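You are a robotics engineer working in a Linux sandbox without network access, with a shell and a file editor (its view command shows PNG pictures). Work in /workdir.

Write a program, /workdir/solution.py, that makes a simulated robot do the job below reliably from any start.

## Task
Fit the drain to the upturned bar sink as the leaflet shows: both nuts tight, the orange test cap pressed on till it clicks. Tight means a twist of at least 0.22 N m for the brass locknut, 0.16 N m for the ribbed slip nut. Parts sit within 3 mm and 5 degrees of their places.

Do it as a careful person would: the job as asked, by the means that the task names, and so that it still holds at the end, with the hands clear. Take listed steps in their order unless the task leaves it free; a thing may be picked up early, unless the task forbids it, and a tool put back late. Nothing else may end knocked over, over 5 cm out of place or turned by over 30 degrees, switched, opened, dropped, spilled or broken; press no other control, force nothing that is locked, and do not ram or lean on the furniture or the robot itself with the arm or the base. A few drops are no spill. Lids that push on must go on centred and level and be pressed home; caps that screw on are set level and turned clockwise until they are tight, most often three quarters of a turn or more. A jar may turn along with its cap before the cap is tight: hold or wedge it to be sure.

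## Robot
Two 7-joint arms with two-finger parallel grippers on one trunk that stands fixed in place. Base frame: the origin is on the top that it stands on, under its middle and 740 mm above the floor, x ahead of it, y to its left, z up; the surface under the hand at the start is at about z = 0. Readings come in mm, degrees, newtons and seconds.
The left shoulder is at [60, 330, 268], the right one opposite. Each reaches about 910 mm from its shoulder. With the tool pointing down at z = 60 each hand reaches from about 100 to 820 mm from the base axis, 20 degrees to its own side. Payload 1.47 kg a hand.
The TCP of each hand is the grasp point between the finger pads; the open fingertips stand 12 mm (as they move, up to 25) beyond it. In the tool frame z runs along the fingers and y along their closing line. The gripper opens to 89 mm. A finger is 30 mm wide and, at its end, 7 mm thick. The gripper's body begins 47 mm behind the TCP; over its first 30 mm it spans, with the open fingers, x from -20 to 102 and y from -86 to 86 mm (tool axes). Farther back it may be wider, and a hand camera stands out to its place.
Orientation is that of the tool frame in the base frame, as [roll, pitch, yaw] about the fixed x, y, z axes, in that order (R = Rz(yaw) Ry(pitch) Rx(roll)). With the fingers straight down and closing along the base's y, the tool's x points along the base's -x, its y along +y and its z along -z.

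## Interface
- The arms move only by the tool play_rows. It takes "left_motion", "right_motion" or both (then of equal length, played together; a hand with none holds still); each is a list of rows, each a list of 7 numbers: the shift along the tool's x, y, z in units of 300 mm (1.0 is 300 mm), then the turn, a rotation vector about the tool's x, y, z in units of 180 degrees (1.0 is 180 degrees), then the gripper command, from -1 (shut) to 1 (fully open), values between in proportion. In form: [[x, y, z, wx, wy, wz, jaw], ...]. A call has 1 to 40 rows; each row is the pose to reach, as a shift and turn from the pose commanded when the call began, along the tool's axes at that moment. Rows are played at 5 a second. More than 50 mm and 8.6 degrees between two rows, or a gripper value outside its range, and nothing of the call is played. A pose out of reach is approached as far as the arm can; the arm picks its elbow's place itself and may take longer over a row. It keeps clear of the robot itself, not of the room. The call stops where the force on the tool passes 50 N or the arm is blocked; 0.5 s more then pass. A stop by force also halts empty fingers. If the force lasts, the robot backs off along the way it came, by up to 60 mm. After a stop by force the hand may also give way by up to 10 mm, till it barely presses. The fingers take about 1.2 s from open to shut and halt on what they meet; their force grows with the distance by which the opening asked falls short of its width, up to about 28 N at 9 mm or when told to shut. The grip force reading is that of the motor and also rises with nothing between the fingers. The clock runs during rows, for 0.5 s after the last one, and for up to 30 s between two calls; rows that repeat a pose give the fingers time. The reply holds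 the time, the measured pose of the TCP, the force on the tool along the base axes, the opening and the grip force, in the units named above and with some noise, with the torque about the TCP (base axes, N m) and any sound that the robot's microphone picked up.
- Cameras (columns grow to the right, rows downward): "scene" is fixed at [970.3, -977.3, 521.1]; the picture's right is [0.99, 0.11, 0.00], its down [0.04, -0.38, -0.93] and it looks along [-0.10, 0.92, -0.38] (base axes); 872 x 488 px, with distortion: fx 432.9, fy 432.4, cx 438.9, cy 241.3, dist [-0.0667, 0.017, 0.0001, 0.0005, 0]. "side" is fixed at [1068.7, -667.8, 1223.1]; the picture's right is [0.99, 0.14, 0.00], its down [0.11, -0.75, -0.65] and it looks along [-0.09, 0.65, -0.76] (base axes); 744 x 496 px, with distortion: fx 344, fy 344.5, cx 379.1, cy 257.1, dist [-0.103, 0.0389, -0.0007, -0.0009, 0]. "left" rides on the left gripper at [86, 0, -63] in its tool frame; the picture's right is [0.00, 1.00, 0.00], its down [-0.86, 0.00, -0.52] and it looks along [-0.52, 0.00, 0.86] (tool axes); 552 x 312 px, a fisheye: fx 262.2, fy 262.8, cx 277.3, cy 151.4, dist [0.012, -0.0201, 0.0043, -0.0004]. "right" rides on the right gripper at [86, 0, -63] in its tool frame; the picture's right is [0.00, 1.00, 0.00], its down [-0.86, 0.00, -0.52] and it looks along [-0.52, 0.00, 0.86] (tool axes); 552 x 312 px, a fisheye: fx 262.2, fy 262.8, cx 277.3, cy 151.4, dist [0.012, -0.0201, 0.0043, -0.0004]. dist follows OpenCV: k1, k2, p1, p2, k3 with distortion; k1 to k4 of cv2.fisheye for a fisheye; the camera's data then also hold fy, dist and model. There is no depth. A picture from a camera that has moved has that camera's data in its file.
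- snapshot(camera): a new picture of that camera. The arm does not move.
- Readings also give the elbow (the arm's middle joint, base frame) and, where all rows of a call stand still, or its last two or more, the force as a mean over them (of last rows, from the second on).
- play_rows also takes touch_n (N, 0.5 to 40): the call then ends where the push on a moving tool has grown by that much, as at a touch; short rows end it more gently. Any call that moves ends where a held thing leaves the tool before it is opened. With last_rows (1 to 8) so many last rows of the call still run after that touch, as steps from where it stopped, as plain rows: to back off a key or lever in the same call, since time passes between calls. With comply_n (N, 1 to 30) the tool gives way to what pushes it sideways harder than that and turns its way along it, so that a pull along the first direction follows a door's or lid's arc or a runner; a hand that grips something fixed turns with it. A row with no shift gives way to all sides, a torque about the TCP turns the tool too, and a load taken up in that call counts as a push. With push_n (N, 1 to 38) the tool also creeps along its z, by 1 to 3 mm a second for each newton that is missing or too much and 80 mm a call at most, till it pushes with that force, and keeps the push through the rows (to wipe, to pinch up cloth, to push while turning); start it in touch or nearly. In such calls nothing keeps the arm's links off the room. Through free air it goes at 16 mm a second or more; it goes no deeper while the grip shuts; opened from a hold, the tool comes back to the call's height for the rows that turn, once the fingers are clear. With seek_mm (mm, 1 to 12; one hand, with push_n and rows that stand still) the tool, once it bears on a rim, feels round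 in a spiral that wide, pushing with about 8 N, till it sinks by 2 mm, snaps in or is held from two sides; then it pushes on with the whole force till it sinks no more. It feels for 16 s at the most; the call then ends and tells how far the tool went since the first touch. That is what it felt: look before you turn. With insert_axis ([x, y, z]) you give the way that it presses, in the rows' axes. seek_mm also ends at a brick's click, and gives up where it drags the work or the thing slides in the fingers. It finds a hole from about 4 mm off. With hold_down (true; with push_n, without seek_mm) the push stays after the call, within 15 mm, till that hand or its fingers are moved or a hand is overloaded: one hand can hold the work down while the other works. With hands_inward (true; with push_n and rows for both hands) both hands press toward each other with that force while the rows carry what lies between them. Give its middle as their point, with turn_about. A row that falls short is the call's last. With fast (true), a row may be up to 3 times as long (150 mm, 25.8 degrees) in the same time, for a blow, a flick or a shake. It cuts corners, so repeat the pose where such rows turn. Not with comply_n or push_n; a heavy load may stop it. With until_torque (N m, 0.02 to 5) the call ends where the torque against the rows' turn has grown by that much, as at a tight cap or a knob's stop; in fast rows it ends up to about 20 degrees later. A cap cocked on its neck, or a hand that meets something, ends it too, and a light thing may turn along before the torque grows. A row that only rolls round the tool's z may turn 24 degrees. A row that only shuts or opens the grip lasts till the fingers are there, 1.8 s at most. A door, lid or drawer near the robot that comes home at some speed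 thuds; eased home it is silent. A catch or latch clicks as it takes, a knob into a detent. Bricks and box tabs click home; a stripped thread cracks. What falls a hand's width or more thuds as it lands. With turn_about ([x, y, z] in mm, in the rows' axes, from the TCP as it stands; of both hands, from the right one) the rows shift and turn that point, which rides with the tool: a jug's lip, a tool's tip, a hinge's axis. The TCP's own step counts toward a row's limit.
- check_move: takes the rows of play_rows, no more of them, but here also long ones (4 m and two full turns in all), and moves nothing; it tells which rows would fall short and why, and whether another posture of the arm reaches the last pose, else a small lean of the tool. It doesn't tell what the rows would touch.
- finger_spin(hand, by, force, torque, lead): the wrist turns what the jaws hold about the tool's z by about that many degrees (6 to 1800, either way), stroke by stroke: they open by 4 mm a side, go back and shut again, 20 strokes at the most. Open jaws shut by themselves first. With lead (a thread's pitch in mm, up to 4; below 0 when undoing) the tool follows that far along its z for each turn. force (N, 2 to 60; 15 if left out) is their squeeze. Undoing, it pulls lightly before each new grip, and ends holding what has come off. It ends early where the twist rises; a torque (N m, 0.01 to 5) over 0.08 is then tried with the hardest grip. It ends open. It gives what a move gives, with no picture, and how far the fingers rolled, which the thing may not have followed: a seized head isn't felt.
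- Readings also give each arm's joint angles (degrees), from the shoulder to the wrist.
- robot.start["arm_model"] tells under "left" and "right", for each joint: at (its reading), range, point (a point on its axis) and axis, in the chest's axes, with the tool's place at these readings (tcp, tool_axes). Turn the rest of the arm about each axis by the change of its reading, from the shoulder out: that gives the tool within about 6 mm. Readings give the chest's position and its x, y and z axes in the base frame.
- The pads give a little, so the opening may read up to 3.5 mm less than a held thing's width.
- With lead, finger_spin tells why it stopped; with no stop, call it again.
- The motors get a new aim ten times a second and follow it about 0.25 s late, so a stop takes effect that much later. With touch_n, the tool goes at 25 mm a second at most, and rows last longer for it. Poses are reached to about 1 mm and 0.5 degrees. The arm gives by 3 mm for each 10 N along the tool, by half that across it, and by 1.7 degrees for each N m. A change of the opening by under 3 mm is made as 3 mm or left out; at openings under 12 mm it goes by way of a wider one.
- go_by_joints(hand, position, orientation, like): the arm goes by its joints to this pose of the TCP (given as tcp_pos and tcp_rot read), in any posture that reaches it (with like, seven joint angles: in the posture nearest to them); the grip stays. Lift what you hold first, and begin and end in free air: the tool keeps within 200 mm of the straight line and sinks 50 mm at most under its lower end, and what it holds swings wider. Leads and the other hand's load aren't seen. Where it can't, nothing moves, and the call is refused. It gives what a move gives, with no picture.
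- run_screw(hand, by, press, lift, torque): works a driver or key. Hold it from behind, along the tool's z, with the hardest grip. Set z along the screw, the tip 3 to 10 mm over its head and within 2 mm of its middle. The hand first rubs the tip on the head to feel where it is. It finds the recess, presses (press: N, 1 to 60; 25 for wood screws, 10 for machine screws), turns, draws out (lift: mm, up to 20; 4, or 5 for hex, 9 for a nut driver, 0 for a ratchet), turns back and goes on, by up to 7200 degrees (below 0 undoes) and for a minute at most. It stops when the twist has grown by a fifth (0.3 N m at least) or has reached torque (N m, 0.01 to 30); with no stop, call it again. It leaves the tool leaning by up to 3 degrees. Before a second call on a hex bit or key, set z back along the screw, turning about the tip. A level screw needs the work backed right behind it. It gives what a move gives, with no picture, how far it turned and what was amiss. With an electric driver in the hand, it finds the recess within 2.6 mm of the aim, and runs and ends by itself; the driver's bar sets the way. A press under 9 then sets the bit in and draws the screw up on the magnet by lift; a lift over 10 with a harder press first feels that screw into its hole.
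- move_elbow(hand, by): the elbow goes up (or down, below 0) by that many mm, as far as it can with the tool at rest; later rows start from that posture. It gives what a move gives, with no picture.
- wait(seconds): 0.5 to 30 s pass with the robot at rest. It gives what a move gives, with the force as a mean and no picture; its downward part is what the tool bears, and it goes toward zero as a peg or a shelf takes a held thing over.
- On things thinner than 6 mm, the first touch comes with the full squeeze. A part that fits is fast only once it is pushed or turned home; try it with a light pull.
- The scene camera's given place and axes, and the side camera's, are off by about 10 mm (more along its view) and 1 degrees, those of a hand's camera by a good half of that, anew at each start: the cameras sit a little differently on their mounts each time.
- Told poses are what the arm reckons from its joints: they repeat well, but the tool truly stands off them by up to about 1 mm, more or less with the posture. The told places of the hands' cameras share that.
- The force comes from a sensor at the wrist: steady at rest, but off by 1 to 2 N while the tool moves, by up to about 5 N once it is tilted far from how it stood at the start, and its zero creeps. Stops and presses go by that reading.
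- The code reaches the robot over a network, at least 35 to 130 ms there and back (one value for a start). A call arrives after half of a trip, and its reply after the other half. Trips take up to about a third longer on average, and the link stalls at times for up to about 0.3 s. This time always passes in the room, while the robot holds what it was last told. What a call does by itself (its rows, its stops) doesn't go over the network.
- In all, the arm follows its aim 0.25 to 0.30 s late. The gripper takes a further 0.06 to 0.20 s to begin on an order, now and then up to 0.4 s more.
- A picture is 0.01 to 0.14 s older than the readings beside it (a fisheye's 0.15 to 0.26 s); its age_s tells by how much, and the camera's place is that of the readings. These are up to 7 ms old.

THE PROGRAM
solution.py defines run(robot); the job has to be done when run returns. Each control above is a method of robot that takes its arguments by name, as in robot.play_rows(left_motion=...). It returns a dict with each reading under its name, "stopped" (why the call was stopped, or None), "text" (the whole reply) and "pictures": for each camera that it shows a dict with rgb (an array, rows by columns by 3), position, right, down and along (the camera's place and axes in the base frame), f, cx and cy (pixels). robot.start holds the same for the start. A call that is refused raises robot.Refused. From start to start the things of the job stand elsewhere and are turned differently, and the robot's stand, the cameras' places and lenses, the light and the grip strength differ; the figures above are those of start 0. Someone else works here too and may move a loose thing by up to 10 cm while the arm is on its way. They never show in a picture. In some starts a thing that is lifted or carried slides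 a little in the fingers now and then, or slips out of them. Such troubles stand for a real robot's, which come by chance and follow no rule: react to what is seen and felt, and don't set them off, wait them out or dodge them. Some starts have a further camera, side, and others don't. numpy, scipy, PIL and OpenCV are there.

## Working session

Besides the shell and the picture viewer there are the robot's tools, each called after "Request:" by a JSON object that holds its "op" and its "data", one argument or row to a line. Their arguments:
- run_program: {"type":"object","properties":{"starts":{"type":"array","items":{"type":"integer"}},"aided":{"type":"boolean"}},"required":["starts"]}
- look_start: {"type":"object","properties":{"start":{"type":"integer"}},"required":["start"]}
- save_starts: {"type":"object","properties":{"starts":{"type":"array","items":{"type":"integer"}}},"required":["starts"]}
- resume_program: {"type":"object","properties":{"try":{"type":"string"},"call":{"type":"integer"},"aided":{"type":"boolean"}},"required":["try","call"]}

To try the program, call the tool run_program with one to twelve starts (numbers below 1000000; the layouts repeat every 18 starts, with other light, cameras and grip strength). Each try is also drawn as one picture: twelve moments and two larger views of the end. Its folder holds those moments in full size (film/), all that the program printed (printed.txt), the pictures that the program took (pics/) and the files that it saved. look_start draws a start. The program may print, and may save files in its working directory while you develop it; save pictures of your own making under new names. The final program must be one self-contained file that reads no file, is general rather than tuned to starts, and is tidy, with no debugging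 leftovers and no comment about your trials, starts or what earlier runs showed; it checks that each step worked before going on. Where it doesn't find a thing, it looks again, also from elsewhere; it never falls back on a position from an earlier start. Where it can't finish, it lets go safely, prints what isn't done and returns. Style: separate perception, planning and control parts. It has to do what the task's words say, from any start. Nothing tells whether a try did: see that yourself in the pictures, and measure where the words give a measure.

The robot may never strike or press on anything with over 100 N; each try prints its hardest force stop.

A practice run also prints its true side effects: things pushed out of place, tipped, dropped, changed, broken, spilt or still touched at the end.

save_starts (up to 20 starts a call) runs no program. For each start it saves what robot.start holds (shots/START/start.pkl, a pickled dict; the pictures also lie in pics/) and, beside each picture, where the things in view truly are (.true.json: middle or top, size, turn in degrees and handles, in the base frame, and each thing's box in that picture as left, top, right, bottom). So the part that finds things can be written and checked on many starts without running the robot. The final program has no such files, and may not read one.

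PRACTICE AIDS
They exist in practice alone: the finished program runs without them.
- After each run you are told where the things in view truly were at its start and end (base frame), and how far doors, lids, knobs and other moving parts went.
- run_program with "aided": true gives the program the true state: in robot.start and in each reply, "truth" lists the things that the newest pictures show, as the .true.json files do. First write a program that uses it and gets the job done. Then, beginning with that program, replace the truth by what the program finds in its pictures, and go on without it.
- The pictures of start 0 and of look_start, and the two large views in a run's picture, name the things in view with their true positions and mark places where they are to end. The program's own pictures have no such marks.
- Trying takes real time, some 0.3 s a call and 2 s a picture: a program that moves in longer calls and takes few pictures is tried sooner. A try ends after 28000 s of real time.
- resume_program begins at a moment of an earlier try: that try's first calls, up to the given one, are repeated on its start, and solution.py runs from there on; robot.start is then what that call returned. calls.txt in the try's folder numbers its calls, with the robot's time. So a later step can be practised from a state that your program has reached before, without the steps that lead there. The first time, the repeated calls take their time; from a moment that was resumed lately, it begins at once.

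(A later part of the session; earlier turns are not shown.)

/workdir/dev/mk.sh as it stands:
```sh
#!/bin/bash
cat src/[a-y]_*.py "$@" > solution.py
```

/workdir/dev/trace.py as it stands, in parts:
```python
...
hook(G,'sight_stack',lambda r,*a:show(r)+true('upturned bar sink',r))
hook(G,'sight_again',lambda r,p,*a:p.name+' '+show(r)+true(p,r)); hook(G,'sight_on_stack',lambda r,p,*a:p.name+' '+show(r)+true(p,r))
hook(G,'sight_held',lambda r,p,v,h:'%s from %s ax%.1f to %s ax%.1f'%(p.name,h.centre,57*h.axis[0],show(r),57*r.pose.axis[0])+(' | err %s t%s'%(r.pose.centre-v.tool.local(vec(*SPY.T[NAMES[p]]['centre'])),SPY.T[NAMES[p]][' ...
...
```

View /workdir/pics/m.png

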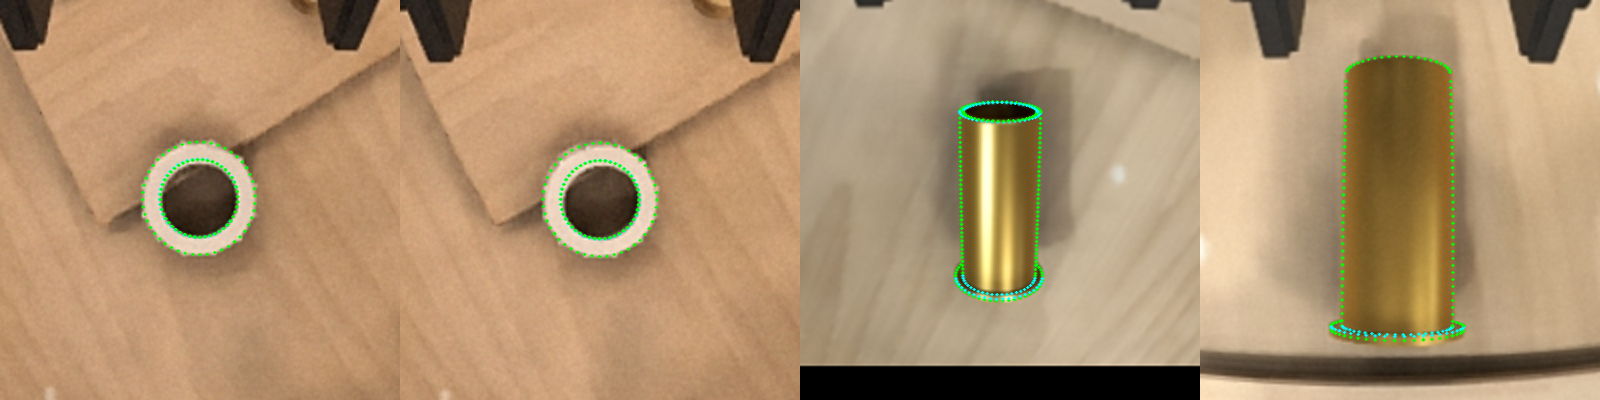

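```bash
cd /workdir; sed -i "s/hook(G,'sight_again',lambda r,p,\*a/hook(G,'sight_again',lambda r,p,*a/" dev/trace.py; cat dev/fake.py | head -60; timeout 560 python dev/fake.py 0 3 2>&1 | tail -20; dev/mk.sh dev/trace.py; python -m pyflakes solution.py 2>&1 | head
```

```text
# kinematic stand-in: runs the job's planning with true poses, no pictures
exec(open('/workdir/dev/lib.py').read()); exec(open('/workdir/dev/aid2.py').read())
import traceback
class FakeRobot:
    class Refused(Exception): pass
    def __init__(s,st):
        s.start=st; s.K={h:Kinematics(st,h) for h in('left','right')}; s.q={h:vec(*st[h+'_joint angles']) for h in s.K}; s.w={h:88.8 for h in s.K}; s.n=0; s.width=0; s.twist=0
    def reply(s,stopped=None):
        s.n+=1; r={'stopped':stopped,'text':'heard: snap'}
        for h,k in s.K.items():
            p=k.pose(s.q[h]); r.update({h+'_tcp_pos':p.centre,h+'_tcp_rot':Rotation.from_matrix(p.axes).as_euler('xyz',degrees=True),h+'_joint angles':s.q[h],h+'_width':s.w[h],h+'_ft_force':[0,0,0],h+'_wrist_torque':[0,0,0]})
        return r
    def wait(s,**k): return s.reply()
    def go_by_joints(s,hand,like,**k): s.q[hand]=vec(*like); return s.reply()
    def play_rows(s,**k):
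        h='left' if 'left_motion' in k else 'right'; K=s.K[h]; p0=K.pose(s.q[h]); last=np.zeros(6)
        for row in k[h+'_motion']:
            row=vec(*row); g=p0.nudged(np.concatenate([row[:3]*300,row[3:6]*180]),p0.axes); q=s.q[h][None]
            for _ in range(6): q,e=K.step_to(q,g)
            if e[0]>1: print('   UNREACHED'); return s.reply('reach')
            s.q[h]=q[0]; s.w[h]=max((row[6]+1)*44.4,s.width if row[6]<-0.99 else 0)
        return s.reply()
LYING={}
def sim(s,verbose=False,lying=None):
    st=start(s); T=truth(s); tc=true_cell(T,s); rob=FakeRobot(st); job=Job(rob); cell=job.cell; t0=time.time(); G=globals()
    if tc.loose[TAILPIECE].tilt>60 and lying is not None: tc.loose[TAILPIECE]=Pose(tc.loose[TAILPIECE].centre,turn(UP,lying)@turn((92,0,0)))
    Mover.look=lambda m,a:type('V',(),{'tool':a.tool,'wood':0})
    def survey(sc):
        for target,yaw in sc.OVERVIEWS[:2]: sc.view_of([sc.mover.right],vec(*target),640,yaw,31,15)
        cell.sink,cell.leaflet=tc.sink,tc.leaflet; sc.calibrate(sc.mover.right); cell.bench=tc.bench; cell.loose=dict(tc.loose)
    Scout.survey=survey; G['calibrate']=lambda v,sk:(np.zeros(6),sk); G['Outline']=lambda *a:type('O',(),{'agreement':lambda s:1})()
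    Scout.spot_parts=lambda *a:None; Scout.check_stack=lambda *a:None; Scout.inspect=lambda sc,v,p,h:cell.fitted.__setitem__(p,Pose(at_height(cell.sink.centre,h))); Fitter.check_held=Fitter.check_grip=lambda *a:None
    def lc(sc,a,p,v): v.append(0); rob.width=p.width
    Scout.look_closer=lc; G['rail_bearing']=lambda v,p:T['rubber gasket']['yaw']; G['fit']=lambda sh,p,*a:p
    Wrench.tighten=lambda *a:True
    def tt(w,end,until): O['tt'](w,end,until); return w.turned>200
    Wrench.turn_to=tt
    def sd(f,p): rob.width=p.width; return O['sd'](f,p)
    Fitter.screw_down=sd; Job.MOST_SETBACKS=0; out=[]
    def stt(m,o,arms,**k):
        t=time.time(); who=traceback.extract_stack()[-2].name
        try: p=O['st'](m,o,arms,**k)
        except Setback: print('  FAIL in',who,len(o),len(list(m.planner.plans(o,arms,k.get('leaflet',True)))),'%.0fs'%(time.time()-t),[a.posture.round() for a in m.arms]); G['LAST']=(m,o,arms,k); raise
        out.append('%s:%s%.0f/%.0f%s'%(who[:2],p.arm.name[0].upper(),p.cost,p.option.cost,'(%.0fs)'%(time.time()-t) if time.time()-t>5 else ''))
        if verbose: print(who,p.arm.name,'%.0f/%.0f'%(p.cost,p.option.cost),p.posture.round().astype(int),'lean %.0f yaw %.0f'%(180-p.option.poses[-1].tilt,bearing(p.option.poses[0].axes[:,0])),p.option.scope,'%.1fs'%(time.time()-t),rob.n)
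        return p
    Mover.start=stt; G['print']=lambda *a,**k:None if str(a[0]).startswith('Fitted') else builtins.print(*a,**k)
    job.run(); print(s,len(job.done),'calls',rob.n,'%.0fs'%(time.time()-t0),' '.join(out[6:])); return job
import builtins
O={'tt':Wrench.turn_to,'sd':Fitter.screw_down,'st':Mover.start}
if __name__=='__main__':
    for a in sys.argv[1:]:
        if a!='-v': sim(int(a.split(':')[0]),'-v' in sys.argv,float(a.split(':')[1]) if ':' in a else None); sys.stdout.flush()
    if a!='-v': sim(int(a.split(':')[0]),'-v' in sys.argv,float(a.split(':')[1]) if ':' in a else None); sys.stdout.flush()
                ~~~^^^^^^^^^^^^^^^^^^^^^^^^^^^^^^^^^^^^^^^^^^^^^^^^^^^^^^^^^^^^^^^^^^^^^^^^^^^^^^^^^^^^
  File "/workdir/dev/fake.py", line 48, in sim
    job.run(); print(s,len(job.done),'calls',rob.n,'%.0fs'%(time.time()-t0),' '.join(out[6:])); return job
    ~~~~~~~^^
  File "/workdir/src/k_job.py", line 19, in run
    self.persist(self.scout.survey)
    ~~~~~~~~~~~~^^^^^^^^^^^^^^^^^^^
  File "/workdir/src/k_job.py", line 40, in persist
    return step()
  File "/workdir/dev/fake.py", line 30, in survey
    cell.sink,cell.leaflet=tc.sink,tc.leaflet; sc.calibrate(sc.mover.right); cell.bench=tc.bench; cell.loose=dict(tc.loose)
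                                               ~~~~~~~~~~~~^^^^^^^^^^^^^^^^
  File "/workdir/src/i_scout.py", line 46, in calibrate
    if agreement(SPIGOT, sink, views) < self.SPIGOT_SEEN:
       ~~~~~~~~~^^^^^^^^^^^^^^^^^^^^^
  File "/workdir/src/c_view.py", line 136, in agreement
    return np.mean([outline.agreement() if len(outline.points) > 8 else 0.0 for outline in outlines])
                                               ^^^^^^^^^^^^^^
AttributeError: 'O' object has no attribute 'points'
python3.13: No module named pyflakes
```

```bash
cd /workdir; sed -i "s/G\['Outline'\]=lambda \*a:type('O',(),{'agreement':lambda s:1})()/G['agreement']=lambda *a:1; rob.width=3/" dev/fake.py; (timeout 560 python dev/fake.py 0 2>&1 | tail -8) & timeout 560 python dev/fake.py 3 2>&1 | tail -8; wait; dev/mk.sh dev/trace.py
```

```text
3 7 calls 254 31s pi:R5/0 vi:L20/6 vi:L8/0 vi:L4/0 vi:L8/0 go:R7/0 pl:R3/0 go:R3/0 pl:R7/0 go:R8/3 pl:R3/0 sc:R3/0 go:R22/11 pl:R3/0 go:L4/0 pl:L5/0 go:L25/22 pl:L3/0 sc:R25/12 go:L3/0 pl:L10/0 pr:R2/0
0 7 calls 250 33s pi:R5/0 vi:L23/6 vi:L10/0 vi:L6/0 vi:L11/0 go:R8/0 pl:R4/0 go:R2/0 pl:R7/0 go:R10/7 pl:R3/0 sc:R3/0 go:L10/0 pl:L9/0 go:L22/11 pl:L2/0 go:L3/0 pl:L12/0 sc:L4/0 go:L29/22 pl:L3/0 pr:R2/0
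```

Request:
{"op": "run_program", "data": {
  "starts": [90,92,95,96,97,101,102,103,104,105,106,107],
  "aided": true
}}

```text
start 90: the program ran to its end; ended at 869 s after 552 calls; force stops 0; side effects: none; picture: runs/037_start90/film.png
truly, at the start (base frame, mm): upturned bar sink middle [492.0, 37.0, 70.0], turned -74.0 degrees; rubber gasket middle [609.0, -223.0, 23.0], turned 101.0 degrees; friction ring middle [544.0, -308.0, 22.0], turned 101.0 degrees; tailpiece washer middle [474.0, 485.0, 6.0], turned 35.0 degrees; flanged tailpiece middle [472.0, 310.0, 47.0], turned 163.0 degrees; brass locknut middle [452.0, -255.0, 27.0], turned 101.0 degrees; ribbed slip nut middle [632.0, 444.0, 9.0], turned -54.0 degrees; test cap middle [346.0, 393.0, 10.0], turned -162.0 degrees; ring board middle [537.0, -273.0, 11.0], turned 101.0 degrees; leaflet middle [199.0, -36.0, 133.0], turned 90.0 degrees
truly, at the end (base frame, mm): upturned bar sink middle [447.0, 70.0, 70.0], turned -79.0 degrees; rubber gasket middle [448.0, 70.0, 102.0], turned -29.0 degrees; friction ring middle [448.0, 70.0, 105.0], turned 128.0 degrees; tailpiece washer middle [447.0, 71.0, 141.0], turned -52.0 degrees; flanged tailpiece middle [447.0, 71.0, 180.0], turned 138.0 degrees; brass locknut middle [447.0, 70.0, 111.0], turned -169.0 degrees; ribbed slip nut middle [447.0, 70.0, 140.0], turned 49.0 degrees; test cap middle [447.0, 71.0, 212.0], turned 93.0 degrees; pipe board middle [490.0, 360.0, 15.0], turned 90.0 degrees; ring board middle [537.0, -273.0, 11.0], turned 101.0 degrees
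#246 Setback: the fingers did not close on the locknut.
#255 Setback: the sink is no longer where it was.
done 7/7, 55 pictures, cpu 86s, wall 2111s

start 92: the program ran to its end; ended at 1000 s after 684 calls; force stops 0; side effects: none; picture: runs/037_start92/film.png
truly, at the start (base frame, mm): upturned bar sink middle [493.0, 123.0, 70.0], turned -21.0 degrees; rubber gasket middle [604.0, -173.0, 23.0], turned 96.0 degrees; friction ring middle [532.0, -251.0, 22.0], turned 96.0 degrees; tailpiece washer middle [373.0, 339.0, 6.0], turned 138.0 degrees; flanged tailpiece middle [350.0, 439.0, 38.0], turned -62.0 degrees; brass locknut middle [445.0, -190.0, 27.0], turned 96.0 degrees; ribbed slip nut middle [554.0, 548.0, 9.0], turned 114.0 degrees; test cap middle [634.0, 412.0, 10.0], turned 178.0 degrees; leaflet middle [197.0, 28.0, 133.0], turned 90.0 degrees
truly, at the end (base frame, mm): upturned bar sink middle [490.0, 125.0, 70.0], turned -22.0 degrees; rubber gasket middle [489.0, 126.0, 102.0], turned 0.0 degrees; friction ring middle [489.0, 124.0, 105.0], turned 28.0 degrees; tailpiece washer middle [490.0, 125.0, 141.0], turned 121.0 degrees; flanged tailpiece middle [490.0, 125.0, 180.0], turned -179.0 degrees; brass locknut middle [490.0, 125.0, 111.0], turned 17.0 degrees; ribbed slip nut middle [490.0, 125.0, 145.0], turned -173.0 degrees; test cap middle [490.0, 125.0, 212.0], turned -77.0 degrees; pipe board middle [490.0, 410.0, 15.0], turned 90.0 degrees
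#413 Setback: the slip nut is not tight on its seat.
#452 Setback: the slip nut is not tight on its seat.
#485 Setback: the slip nut is not tight on its seat.
#559 Setback: the slip nut is not tight on its seat.
#592 Setback: the slip nut is not tight on its seat.
done 7/7, 69 pictures, cpu 106s, wall 2279s

start 95: the program ran to its end; ended at 875 s after 551 calls; force stops 0; side effects: none; picture: runs/037_start95/film.png
truly, at the start (base frame, mm): upturned bar sink middle [512.0, 29.0, 70.0], turned 161.0 degrees; rubber gasket middle [559.0, -259.0, 23.0], turned 82.0 degrees; friction ring middle [470.0, -317.0, 22.0], turned 82.0 degrees; tailpiece washer middle [386.0, 319.0, 11.0], turned 130.0 degrees; flanged tailpiece middle [549.0, 218.0, 17.0], turned -5.0 degrees; brass locknut middle [401.0, -237.0, 27.0], turned 82.0 degrees; ribbed slip nut middle [635.0, 463.0, 9.0], turned 164.0 degrees; test cap middle [467.0, 263.0, 16.0], turned -70.0 degrees; leaflet middle [192.0, 26.0, 133.0], turned 89.0 degrees; ring board middle [475.0, -283.0, 11.0], turned 82.0 degrees; pipe board middle [490.0, 360.0, 15.0], turned 90.0 degrees
truly, at the end (base frame, mm): upturned bar sink middle [513.0, 27.0, 70.0], turned 160.0 degrees; rubber gasket middle [513.0, 26.0, 102.0], turned 6.0 degrees; friction ring middle [512.0, 27.0, 105.0], turned 0.0 degrees; tailpiece washer middle [513.0, 27.0, 141.0], turned 33.0 degrees; flanged tailpiece middle [513.0, 27.0, 180.0], turned 148.0 degrees; brass locknut middle [513.0, 27.0, 111.0], turned 157.0 degrees; ribbed slip nut middle [513.0, 27.0, 140.0], turned 95.0 degrees; test cap middle [513.0, 27.0, 212.0], turned -163.0 degrees; pipe board middle [490.0, 360.0, 15.0], turned 90.0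 degrees; ring board middle [475.0, -283.0, 11.0], turned 82.0 degrees
CONTACT 328 ['the left upper arm leant on something, up to 49 N', 'stopped in row 4 (left hand): the arm was blocked (upper arm on something outside); the commanded pose is now the measured one']
#328 Setback: the left arm was stopped: stopped in row 4 (left hand): the arm was blocked (upper arm on something outside); the commanded pose is now the measured one.
done 7/7, 54 pictures, cpu 84s, wall 2095s

start 96: the program ran to its end; ended at 850 s after 549 calls; force stops 0; side effects: none; picture: runs/037_start96/film.png
truly, at the start (base frame, mm): upturned bar sink middle [479.0, 42.0, 70.0], turned 86.0 degrees; rubber gasket middle [589.0, -205.0, 23.0], turned 98.0 degrees; friction ring middle [519.0, -285.0, 22.0], turned 98.0 degrees; tailpiece washer middle [503.0, 228.0, 6.0], turned 54.0 degrees; flanged tailpiece middle [557.0, 467.0, 38.0], turned 13.0 degrees; brass locknut middle [431.0, -227.0, 27.0], turned 98.0 degrees; ribbed slip nut middle [350.0, 413.0, 9.0], turned 178.0 degrees; test cap middle [528.0, 395.0, 19.0], turned 75.0 degrees; leaflet middle [187.0, -16.0, 133.0], turned 91.0 degrees; ring board middle [515.0, -251.0, 11.0], turned 98.0 degrees
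truly, at the end (base frame, mm): upturned bar sink middle [480.0, 44.0, 70.0], turned 84.0 degrees; rubber gasket middle [480.0, 44.0, 102.0], turned -7.0 degrees; friction ring middle [480.0, 44.0, 105.0], turned -3.0 degrees; tailpiece washer middle [480.0, 44.0, 141.0], turned 22.0 degrees; flanged tailpiece middle [480.0, 44.0, 180.0], turned -35.0 degrees; brass locknut middle [480.0, 44.0, 111.0], turned -167.0 degrees; ribbed slip nut middle [480.0, 44.0, 140.0], turned 86.0 degrees; test cap middle [480.0, 44.0, 212.0], turned 44.0 degrees; pipe board middle [490.0, 360.0, 15.0], turned 90.0 degrees; ring board middle [515.0, -251.0, 11.0], turned 98.0 degrees
#264 Setback: the fingers did not close on the tailpiece washer.
#276 Setback: the tailpiece washer is no longer where it was.
done 7/7, 54 pictures, cpu 84s, wall 1994s

start 97: the program ran to its end; ended at 615 s after 430 calls; force stops 0; side effects: none; picture: runs/037_start97/film.png
truly, at the start (base frame, mm): upturned bar sink middle [516.0, 9.0, 70.0], turned 91.0 degrees; rubber gasket middle [569.0, -235.0, 23.0], turned 101.0 degrees; friction ring middle [504.0, -320.0, 22.0], turned 101.0 degrees; tailpiece washer middle [349.0, 229.0, 6.0], turned 169.0 degrees; flanged tailpiece middle [426.0, 484.0, 17.0], turned 168.0 degrees; brass locknut middle [412.0, -267.0, 27.0], turned 101.0 degrees; ribbed slip nut middle [606.0, 267.0, 13.0], turned 97.0 degrees; test cap middle [632.0, 356.0, 10.0], turned 92.0 degrees; leaflet middle [212.0, -58.0, 133.0], turned 84.0 degrees; pipe board middle [490.0, 360.0, 15.0], turned 90.0 degrees; ring board middle [497.0, -285.0, 11.0], turned 101.0 degrees
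truly, at the end (base frame, mm): upturned bar sink middle [516.0, 9.0, 70.0], turned 91.0 degrees; rubber gasket middle [515.0, 10.0, 102.0], turned 177.0 degrees; friction ring middle [568.0, -185.0, 1.0], turned 151.0 degrees; tailpiece washer middle [349.0, 229.0, 6.0], turned 169.0 degrees; flanged tailpiece middle [426.0, 484.0, 17.0], turned 168.0 degrees; brass locknut middle [410.0, -283.0, 27.0], turned 89.0 degrees; ribbed slip nut middle [606.0, 267.0, 13.0], turned 97.0 degrees; test cap middle [632.0, 356.0, 10.0], turned 92.0 degrees; pipe board middle [490.0, 360.0, 15.0], turned 90.0 degrees; ring board middle [489.0, -319.0, 11.0], turned 89.0 degrees
#145 Setback: the right arm was stopped: stopped (right hand): the held thing left the tool; the commanded pose is now the measured one.
#145 Setback: the friction ring is not in the hand.
#181 Setback: a finger met something beside the friction ring.
#209 Setback: no safe way there was found.
#210 Setback: no safe way there was found.
#210 Setback: no safe way there was found.
#243 Setback: a finger met something beside the friction ring.
#266 Setback: the fingers did not close on the friction ring.
#279 Setback: a finger met something beside the friction ring.
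#312 Setback: the fingers did not close on the friction ring.
#326 Setback: a finger met something beside the friction ring.
#349 Setback: the fingers did not close on the friction ring.
#388 Setback: the fingers did not close on the friction ring.
#402 Setback: a finger met something beside the friction ring.
#420 Stopped: the fingers did not close on the friction ring. Not done: friction ring, locknut, tailpiece washer, tailpiece, slip nut, test cap.
done 1/7, 59 pictures, cpu 79s, wall 971s

start 101: the program ran to its end; ended at 700 s after 417 calls; force stops 0; side effects: none; picture: runs/037_start101/film.png
truly, at the start (base frame, mm): upturned bar sink middle [491.0, 17.0, 70.0], turned 74.0 degrees; rubber gasket middle [629.0, -254.0, 23.0], turned 90.0 degrees; friction ring middle [550.0, -325.0, 22.0], turned 90.0 degrees; tailpiece washer middle [543.0, 307.0, 15.0], turned 160.0 degrees; flanged tailpiece middle [440.0, 341.0, 47.0], turned 84.0 degrees; brass locknut middle [469.0, -255.0, 27.0], turned 90.0 degrees; ribbed slip nut middle [533.0, 378.0, 18.0], turned -106.0 degrees; test cap middle [364.0, 303.0, 16.0], turned 105.0 degrees; pipe board middle [486.0, 320.0, 15.0], turned 68.0 degrees; leaflet middle [193.0, -4.0, 133.0], turned 85.0 degrees; ring board middle [549.0, -290.0, 11.0], turned 90.0 degrees
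truly, at the end (base frame, mm): upturned bar sink middle [491.0, 18.0, 70.0], turned 73.0 degrees; rubber gasket middle [490.0, 18.0, 102.0], turned -177.0 degrees; friction ring middle [491.0, 18.0, 105.0], turned -1.0 degrees; tailpiece washer middle [491.0, 18.0, 141.0], turned -103.0 degrees; flanged tailpiece middle [476.0, 166.0, 18.0], turned 96.0 degrees; brass locknut middle [491.0, 18.0, 111.0], turned -157.0 degrees; ribbed slip nut middle [533.0, 378.0, 18.0], turned -106.0 degrees; test cap middle [364.0, 303.0, 16.0], turned 105.0 degrees; ring board middle [549.0, -290.0, 11.0], turned 90.0 degrees; pipe board middle [486.0, 321.0, 15.0], turned 68.0 degrees
#218 Setback: no safe way there was found.
#218 Setback: no safe way there was found.
#218 Setback: no safe way there was found.
#276 Setback: the tailpiece is no longer where it was.
#300 Setback: the left arm was stopped: stopped (left hand): the held thing left the tool; the commanded pose is now the measured one.
#300 Setback: the tailpiece is not in the hand.
#333 Setback: no safe way there was found.
#335 Setback: no safe way there was found.
#337 Setback: no safe way there was found.
#363 Setback: no safe way there was found.
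#364 Setback: no safe way there was found.
#364 Setback: no safe way there was found.
#389 Setback: no safe way there was found.
#390 Setback: no safe way there was found.
#390 Setback: no safe way there was found.
#414 Setback: no safe way there was found.
#415 Setback: no safe way there was found.
#415 Stopped: no safe way there was found. Not done: tailpiece, slip nut, test cap.
done 4/7, 57 pictures, cpu 107s, wall 1401s

start 102: the program ran to its end; ended at 498 s after 312 calls; force stops 0; side effects: none; picture: runs/037_start102/film.png
truly, at the start (base frame, mm): upturned bar sink middle [514.0, 72.0, 70.0], turned 99.0 degrees; rubber gasket middle [623.0, -174.0, 23.0], turned 87.0 degrees; friction ring middle [539.0, -240.0, 22.0], turned 87.0 degrees; tailpiece washer middle [402.0, 423.0, 15.0], turned -179.0 degrees; flanged tailpiece middle [627.0, 347.0, 38.0], turned -101.0 degrees; brass locknut middle [463.0, -166.0, 27.0], turned 87.0 degrees; ribbed slip nut middle [481.0, 550.0, 14.0], turned -145.0 degrees; test cap middle [406.0, 276.0, 10.0], turned -4.0 degrees; leaflet middle [182.0, 42.0, 133.0], turned 91.0 degrees
truly, at the end (base frame, mm): upturned bar sink middle [514.0, 71.0, 70.0], turned 98.0 degrees; rubber gasket middle [513.0, 71.0, 102.0], turned 4.0 degrees; friction ring middle [514.0, 71.0, 105.0], turned -2.0 degrees; tailpiece washer middle [402.0, 423.0, 15.0], turned -179.0 degrees; flanged tailpiece middle [627.0, 347.0, 38.0], turned -101.0 degrees; brass locknut middle [514.0, 71.0, 111.0], turned 158.0 degrees; ribbed slip nut middle [481.0, 550.0, 14.0], turned -145.0 degrees; test cap middle [406.0, 276.0, 10.0], turned -4.0 degrees; pipe board middle [467.0, 443.0, 15.0], turned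 105.0 degrees
#236 Setback: no safe way there was found.
#236 Setback: no safe way there was found.
#236 Setback: no safe way there was found.
#254 Setback: no safe way there was found.
#254 Setback: no safe way there was found.
#254 Setback: no safe way there was found.
#272 Setback: no safe way there was found.
#272 Setback: no safe way there was found.
#272 Setback: no safe way there was found.
#290 Setback: no safe way there was found.
#290 Setback: no safe way there was found.
#290 Setback: no safe way there was found.
#308 Setback: no safe way there was found.
#308 Setback: no safe way there was found.
#308 Stopped: no safe way there was found. Not done: tailpiece washer, tailpiece, slip nut, test cap.
done 3/7, 43 pictures, cpu 78s, wall 1020s

start 103: the program ran to its end; ended at 984 s after 587 calls; force stops 0; side effects: none; picture: runs/037_start103/film.png
truly, at the start (base frame, mm): upturned bar sink middle [498.0, 9.0, 70.0], turned 12.0 degrees; rubber gasket middle [618.0, -266.0, 23.0], turned 77.0 degrees; friction ring middle [525.0, -316.0, 22.0], turned 77.0 degrees; tailpiece washer middle [621.0, 299.0, 17.0], turned 88.0 degrees; flanged tailpiece middle [370.0, 237.0, 38.0], turned -126.0 degrees; brass locknut middle [462.0, -230.0, 27.0], turned 77.0 degrees; ribbed slip nut middle [388.0, 424.0, 9.0], turned -25.0 degrees; test cap middle [634.0, 405.0, 19.0], turned -55.0 degrees; leaflet middle [194.0, 67.0, 133.0], turned 88.0 degrees; ring board middle [532.0, -282.0, 11.0], turned 77.0 degrees
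truly, at the end (base frame, mm): upturned bar sink middle [497.0, 12.0, 70.0], turned 12.0 degrees; rubber gasket middle [496.0, 13.0, 102.0], turned -162.0 degrees; friction ring middle [497.0, 12.0, 105.0], turned -14.0 degrees; tailpiece washer middle [497.0, 13.0, 141.0], turned 25.0 degrees; flanged tailpiece middle [497.0, 13.0, 180.0], turned 160.0 degrees; brass locknut middle [497.0, 12.0, 111.0], turned 144.0 degrees; ribbed slip nut middle [497.0, 12.0, 140.0], turned -51.0 degrees; test cap middle [497.0, 13.0, 212.0], turned -114.0 degrees; pipe board middle [550.0, 356.0, 15.0], turned 98.0 degrees; ring board middle [532.0, -282.0, 11.0], turned 77.0 degrees
#153 Setback: the rubber gasket is hung up.
#281 Setback: no safe way there was found.
#281 Setback: no safe way there was found.
#281 Setback: no safe way there was found.
#318 Setback: the fingers did not close on the tailpiece washer.
CONTACT 412 ['the left upper arm leant on something, up to 51 N', 'stopped in row 2 (left hand): the arm was blocked (upper arm on something outside); the commanded pose is now the measured one']
#412 Setback: the left arm was stopped: stopped in row 2 (left hand): the arm was blocked (upper arm on something outside); the commanded pose is now the measured one.
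done 7/7, 59 pictures, cpu 99s, wall 2177s

start 104: the program ran to its end; ended at 847 s after 529 calls; force stops 0; side effects: none; picture: runs/037_start104/film.png
truly, at the start (base frame, mm): upturned bar sink middle [481.0, 107.0, 70.0], turned 160.0 degrees; rubber gasket middle [604.0, -225.0, 23.0], turned 86.0 degrees; friction ring middle [519.0, -289.0, 22.0], turned 86.0 degrees; tailpiece washer middle [349.0, 469.0, 6.0], turned -74.0 degrees; flanged tailpiece middle [439.0, 374.0, 47.0], turned 6.0 degrees; brass locknut middle [444.0, -213.0, 27.0], turned 86.0 degrees; ribbed slip nut middle [631.0, 447.0, 9.0], turned -114.0 degrees; test cap middle [484.0, 522.0, 10.0], turned -1.0 degrees; leaflet middle [175.0, 33.0, 133.0], turned 87.0 degrees; ring board middle [521.0, -254.0, 11.0], turned 86.0 degrees
truly, at the end (base frame, mm): upturned bar sink middle [480.0, 105.0, 70.0], turned 160.0 degrees; rubber gasket middle [480.0, 106.0, 102.0], turned 0.0 degrees; friction ring middle [481.0, 105.0, 105.0], turned 180.0 degrees; tailpiece washer middle [481.0, 104.0, 141.0], turned -15.0 degrees; flanged tailpiece middle [480.0, 105.0, 180.0], turned -23.0 degrees; brass locknut middle [480.0, 105.0, 111.0], turned 158.0 degrees; ribbed slip nut middle [480.0, 105.0, 140.0], turned 135.0 degrees; test cap middle [480.0, 105.0, 212.0], turned -120.0 degrees; pipe board middle [488.0, 404.0, 15.0], turned 89.0 degrees; ring board middle [521.0, -254.0, 11.0], turned 86.0 degrees
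#260 Setback: the fingers did not close on the tailpiece washer.
#278 Setback: the tailpiece washer is no longer where it was.
done 7/7, 55 pictures, cpu 89s, wall 1938s

start 105: the program ran to its end; ended at 1231 s after 848 calls; force stops 0; side effects: none; picture: runs/037_start105/film.png
truly, at the start (base frame, mm): upturned bar sink middle [472.0, 13.0, 70.0], turned -79.0 degrees; rubber gasket middle [600.0, -234.0, 23.0], turned 95.0 degrees; friction ring middle [527.0, -310.0, 22.0], turned 95.0 degrees; tailpiece washer middle [626.0, 371.0, 6.0], turned -102.0 degrees; flanged tailpiece middle [627.0, 492.0, 38.0], turned 129.0 degrees; brass locknut middle [441.0, -248.0, 27.0], turned 95.0 degrees; ribbed slip nut middle [493.0, 491.0, 9.0], turned -45.0 degrees; test cap middle [370.0, 394.0, 19.0], turned -139.0 degrees; leaflet middle [181.0, -12.0, 133.0], turned 96.0 degrees; pipe board middle [462.0, 332.0, 15.0], turned 93.0 degrees
truly, at the end (base frame, mm): upturned bar sink middle [474.0, 11.0, 70.0], turned -79.0 degrees; rubber gasket middle [474.0, 11.0, 102.0], turned -4.0 degrees; friction ring middle [475.0, 11.0, 105.0], turned -2.0 degrees; tailpiece washer middle [475.0, 12.0, 141.0], turned -139.0 degrees; flanged tailpiece middle [475.0, 12.0, 180.0], turned 42.0 degrees; brass locknut middle [474.0, 11.0, 111.0], turned -4.0 degrees; ribbed slip nut middle [474.0, 11.0, 140.0], turned -121.0 degrees; test cap middle [475.0, 12.0, 212.0], turned 142.0 degrees; pipe board middle [462.0, 332.0, 15.0], turned 92.0 degrees; ring board middle [524.0, -275.0, 11.0], turned 95.0 degrees
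#359 Setback: the tailpiece washer did not go on.
#434 Setback: the tailpiece washer did not go on.
#516 Setback: the tailpiece washer did not go on.
#601 Setback: the tailpiece is no longer where it was.
#627 Setback: the left arm was stopped: stopped (left hand): the held thing left the tool; the commanded pose is now the measured one.
#627 Setback: the tailpiece is not in the hand.
done 7/7, 85 pictures, cpu 126s, wall 2741s

start 106: the program ran to its end; ended at 985 s after 625 calls; force stops 0; side effects: none; picture: runs/037_start106/film.png
truly, at the start (base frame, mm): upturned bar sink middle [490.0, 89.0, 70.0], turned 9.0 degrees; rubber gasket middle [616.0, -184.0, 23.0], turned 91.0 degrees; friction ring middle [537.0, -256.0, 22.0], turned 91.0 degrees; tailpiece washer middle [523.0, 548.0, 6.0], turned -24.0 degrees; flanged tailpiece middle [531.0, 281.0, 38.0], turned -12.0 degrees; brass locknut middle [456.0, -188.0, 27.0], turned 91.0 degrees; ribbed slip nut middle [629.0, 502.0, 9.0], turned 59.0 degrees; test cap middle [368.0, 297.0, 10.0], turned 109.0 degrees; leaflet middle [200.0, -9.0, 133.0], turned 96.0 degrees; ring board middle [536.0, -221.0, 11.0], turned 91.0 degrees
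truly, at the end (base frame, mm): upturned bar sink middle [491.0, 88.0, 70.0], turned 6.0 degrees; rubber gasket middle [491.0, 88.0, 102.0], turned 165.0 degrees; friction ring middle [491.0, 87.0, 105.0], turned -2.0 degrees; tailpiece washer middle [492.0, 88.0, 141.0], turned -84.0 degrees; flanged tailpiece middle [492.0, 88.0, 180.0], turned -88.0 degrees; brass locknut middle [491.0, 88.0, 111.0], turned 19.0 degrees; ribbed slip nut middle [491.0, 88.0, 140.0], turned -73.0 degrees; test cap middle [492.0, 88.0, 212.0], turned 18.0 degrees; pipe board middle [490.0, 410.0, 15.0], turned 90.0 degrees
#260 Setback: the tailpiece is no longer where it was.
#481 Setback: the slip nut did not go on.
done 7/7, 57 pictures, cpu 85s, wall 2411s

start 107: the program ran to its end; ended at 858 s after 505 calls; force stops 0; side effects: none; picture: runs/037_start107/film.png
truly, at the start (base frame, mm): upturned bar sink middle [438.0, 35.0, 70.0], turned 48.0 degrees; rubber gasket middle [331.0, -248.0, 23.0], turned 31.0 degrees; friction ring middle [230.0, -216.0, 22.0], turned 31.0 degrees; tailpiece washer middle [674.0, 416.0, 11.0], turned -107.0 degrees; flanged tailpiece middle [702.0, 100.0, 38.0], turned 13.0 degrees; brass locknut middle [248.0, -111.0, 27.0], turned 31.0 degrees; ribbed slip nut middle [588.0, 155.0, 9.0], turned 46.0 degrees; test cap middle [714.0, 367.0, 19.0], turned -145.0 degrees; leaflet middle [277.0, 303.0, 133.0], turned 49.0 degrees
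truly, at the end (base frame, mm): upturned bar sink middle [436.0, 39.0, 70.0], turned 47.0 degrees; rubber gasket middle [436.0, 38.0, 102.0], turned -23.0 degrees; friction ring middle [436.0, 39.0, 105.0], turned 177.0 degrees; flanged tailpiece middle [437.0, 39.0, 180.0], turned -19.0 degrees; brass locknut middle [436.0, 39.0, 111.0], turned 157.0 degrees; ribbed slip nut middle [436.0, 39.0, 140.0], turned -38.0 degrees; test cap middle [437.0, 39.0, 212.0], turned -161.0 degrees; leaflet middle [277.0, 303.0, 133.0], turned 49.0 degrees; pipe board middle [690.0, 288.0, 15.0], turned 46.0 degrees
#65 Setback: the fingers did not close on the rubber gasket.
done 7/7, 53 pictures, cpu 82s, wall 1937s
```

```bash
cd /workdir; grep -n "" runs/037_start92/log.txt | sed -n '/slip nut/,$p' | grep -v "advance\|sight_stack" | cut -d: -f2- | cut -c1-170 | head -90
```

```text
#329 p38 503s sight_again slip nut [553.3 549.4   9.1] t0.0 y-1 s=1.49| err [-0.7  1.4  0.1] t0 y114.0 
#329 p38 503s look_closer [553.3 549.4   9.1] t0.0 y-1 
#329 p38 503s nearby_grasp opt c11 [553.3 553.2  26.7] t168.0 y90 
#334 p39 510s sight_again slip nut [553.1 549.8   9.1] t0.0 y0 s=1.36| err [-0.9  1.8  0.1] t0 y114.0 
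#334 p39 510s look_closer [553.2 549.6   9.1] t0.0 y0 
#334 p39 510s nearby_grasp opt c11 [553.2 553.4  26.7] t168.0 y90 
#337 p39 517s feel False left [553.3 553.6  26.3] F[-0.5 -0.3  0.4] w64.7 short 0.3 
#342 p40 523s sight_held slip nut from [-0.3 -0.  17.7] ax-12.0 to [-0.3 -0.1 18.1] t166.6 y90 s=1.54 ax-13.2 | err [ 1.8 -0.6 -0.7] t0 
#349 p40 534s start left c5/0 q[-137  -14  160   87    3   94   -7] [496.  119.3 181.3] t166.6 y-30 
#351 p41 535s sight_held slip nut from [-0.3 -0.1 18.1] ax-13.2 to [-0.4 -0.3 17.9] t167.0 y90 s=1.55 ax-12.8 | err [ 1.2 -0.5 -0.9] t1 
#359 p41 553s feel False left [496.8 118.8 180.9] F[1. 0. 0.] w49.9 short 0.7 
#359 p41 553s lower True 
#363 p42 557s sight_on_stack slip nut [492.1 121.7 149. ] t0.6 y-120 s=1.50| err [1.1 0.7 0. ] t0 y-12.0 
#368 p42 565s start left c7/0 q[-147  -17  142   93   41   98   51] [492.1 112.8 160.5] t142.0 y-90 
#373 p43 574s feel False left [496.6 131.1 160.1] F[ 0.  -1.1  1. ] w61.2 short 0.5 
#374 p43 576s grip left [496.5 131.4 160.3] F[ 0.3 -1.1  1.3] w49.6 idle -0.03 
#376 p43 581s twist 0.15 
#377 p43 582s twist 0.13 
#378 p43 582s twist 0.13 
#379 p43 583s twist 0.13 
#380 p43 584s twist 0.16 
#381 p43 585s twist 0.17 
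#382 p43 586s twist 0.21 
#383 p43 587s twist 0.19 
#384 p43 588s twist 0.20 
#385 p43 588s twist 0.22 
#386 p43 589s twist 0.22 
#387 p43 590s twist 0.26 
#388 p43 591s twist 0.22 
#389 p43 592s twist 0.22 
#390 p43 593s twist 0.21 
#391 p43 594s twist 0.23 
#392 p43 595s twist 0.26 
#393 p43 596s twist 0.26 
#394 p43 597s twist 0.26 
#395 p43 598s twist 0.26 
#396 p43 599s twist 0.29 
#397 p43 600s twist 0.26 
#398 p43 601s twist 0.28 
#399 p43 602s twist 0.27 
#399 p43 602s tighten True 
#405 p44 611s sight_on_stack slip nut [491.  123.6 148. ] t0.7 y-23 s=1.61| err [-0.   1.6  0. ] t0 y-119.0 
#410 p44 618s start left c3/0 q[-143  -39  147   59   24  106   10] [575.6 123.5 260.7] t160.0 y0 
#413 p45 620s sight_on_stack slip nut [491.7 122.9 148.1] t0.5 y-23 s=1.54| err [0.7 0.9 0.1] t0 y-119.0 
#413 p45 620s screw_down False [4s]
#413 p45 620s >> Setback: the slip nut is not tight on its seat.
#418 p45 628s start left c7/0 q[-153  -32  147   70   40  113   39] [488.6 114.5 159.6] t142.0 y-110 
#426 p46 639s feel False left [498.7 129.5 159.7] F[ 1.1 -0.9  0.9] w60.9 short 0.4 
#427 p46 641s grip left [498.4 129.5 159.7] F[ 1.1 -0.8  1. ] w50.5 idle -0.11 
#429 p46 645s twist 0.26 
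#430 p46 646s twist 0.27 
#431 p46 647s twist 0.24 
#432 p46 648s twist 0.26 
#433 p46 649s twist 0.24 
#434 p46 650s twist 0.28 
#435 p46 651s twist 0.27 
#436 p46 652s twist 0.27 
#437 p46 653s twist 0.28 
#438 p46 654s twist 0.27 
#439 p46 655s twist 0.29 
#439 p46 655s tighten True 
#445 p47 664s sight_on_stack slip nut [491.3 123.3 147.5] t0.5 y-9 s=1.66| err [ 0.3  0.3 -0.5] t0 y169.0 
#449 p47 670s start left c2/0 q[-146  -38  154   59   20  105   12] [575.8 123.3 260.7] t160.0 y0 
#452 p48 672s sight_on_stack slip nut [491.4 123.2 147.1] t1.3 y-9 s=1.58| err [ 0.4  0.2 -0.9] t0 y169.0 
#452 p48 672s screw_down False [4s]
#452 p48 672s >> Setback: the slip nut is not tight on its seat.
#456 p48 679s start left c6/0 q[-153  -32  147   71   40  113   39] [488.4 114.7 158.6] t142.0 y-110 
#461 p49 688s feel False left [498.5 129.2 158.4] F[ 1.1 -1.   1.1] w61.5 short 0.4 
#462 p49 690s grip left [498.4 129.4 158.5] F[ 1.3 -0.9  1.8] w49.9 idle -0.11 
#464 p49 694s twist 0.29 
#465 p49 696s twist 0.28 
#466 p49 696s twist 0.28 
#467 p49 698s twist 0.30 
#468 p49 698s twist 0.30 
#469 p49 700s twist 0.29 
#470 p49 700s twist 0.28 
#471 p49 702s twist 0.28 
#471 p49 702s tighten True 
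#477 p50 710s sight_on_stack slip nut [491.3 123.6 147. ] t0.4 y-9 s=1.63| err [1.3 0.6 0. ] t0 y99.0 
#482 p50 717s start left c2/0 q[-146  -38  154   59   20  105   12] [575.8 123.6 260.7] t160.0 y0 
#485 p51 719s sight_on_stack slip nut [491.2 123.5 147.3] t0.2 y-9 s=1.56| err [1.2 0.5 0.3] t0 y99.0 
#485 p51 719s screw_down False [4s]
#485 p51 719s >> Setback: the slip nut is not tight on its seat.
#486 p51 722s park True right 
#487 p51 723s park True left 
#489 p51 728s start right c3/0 q[ 68  32 -32  44   0  90  43] [508.1 123.5 463.1] t156.0 y0 
#493 p52 734s start right c4/0 q[ 53  30 -25  45  32  92 -52] [491.2 140.4 463.1] t156.0 y90 
#495 p53 735s find_sink ([489.1 122.  140. ] t0.0 y68, 0.78) 
#496 p53 738s start right c2/0 q[ 52  39 -15  55   9  87  40] [522.1 122.  273.8] t180.0 y0 
#500 p54 745s park True right 
```

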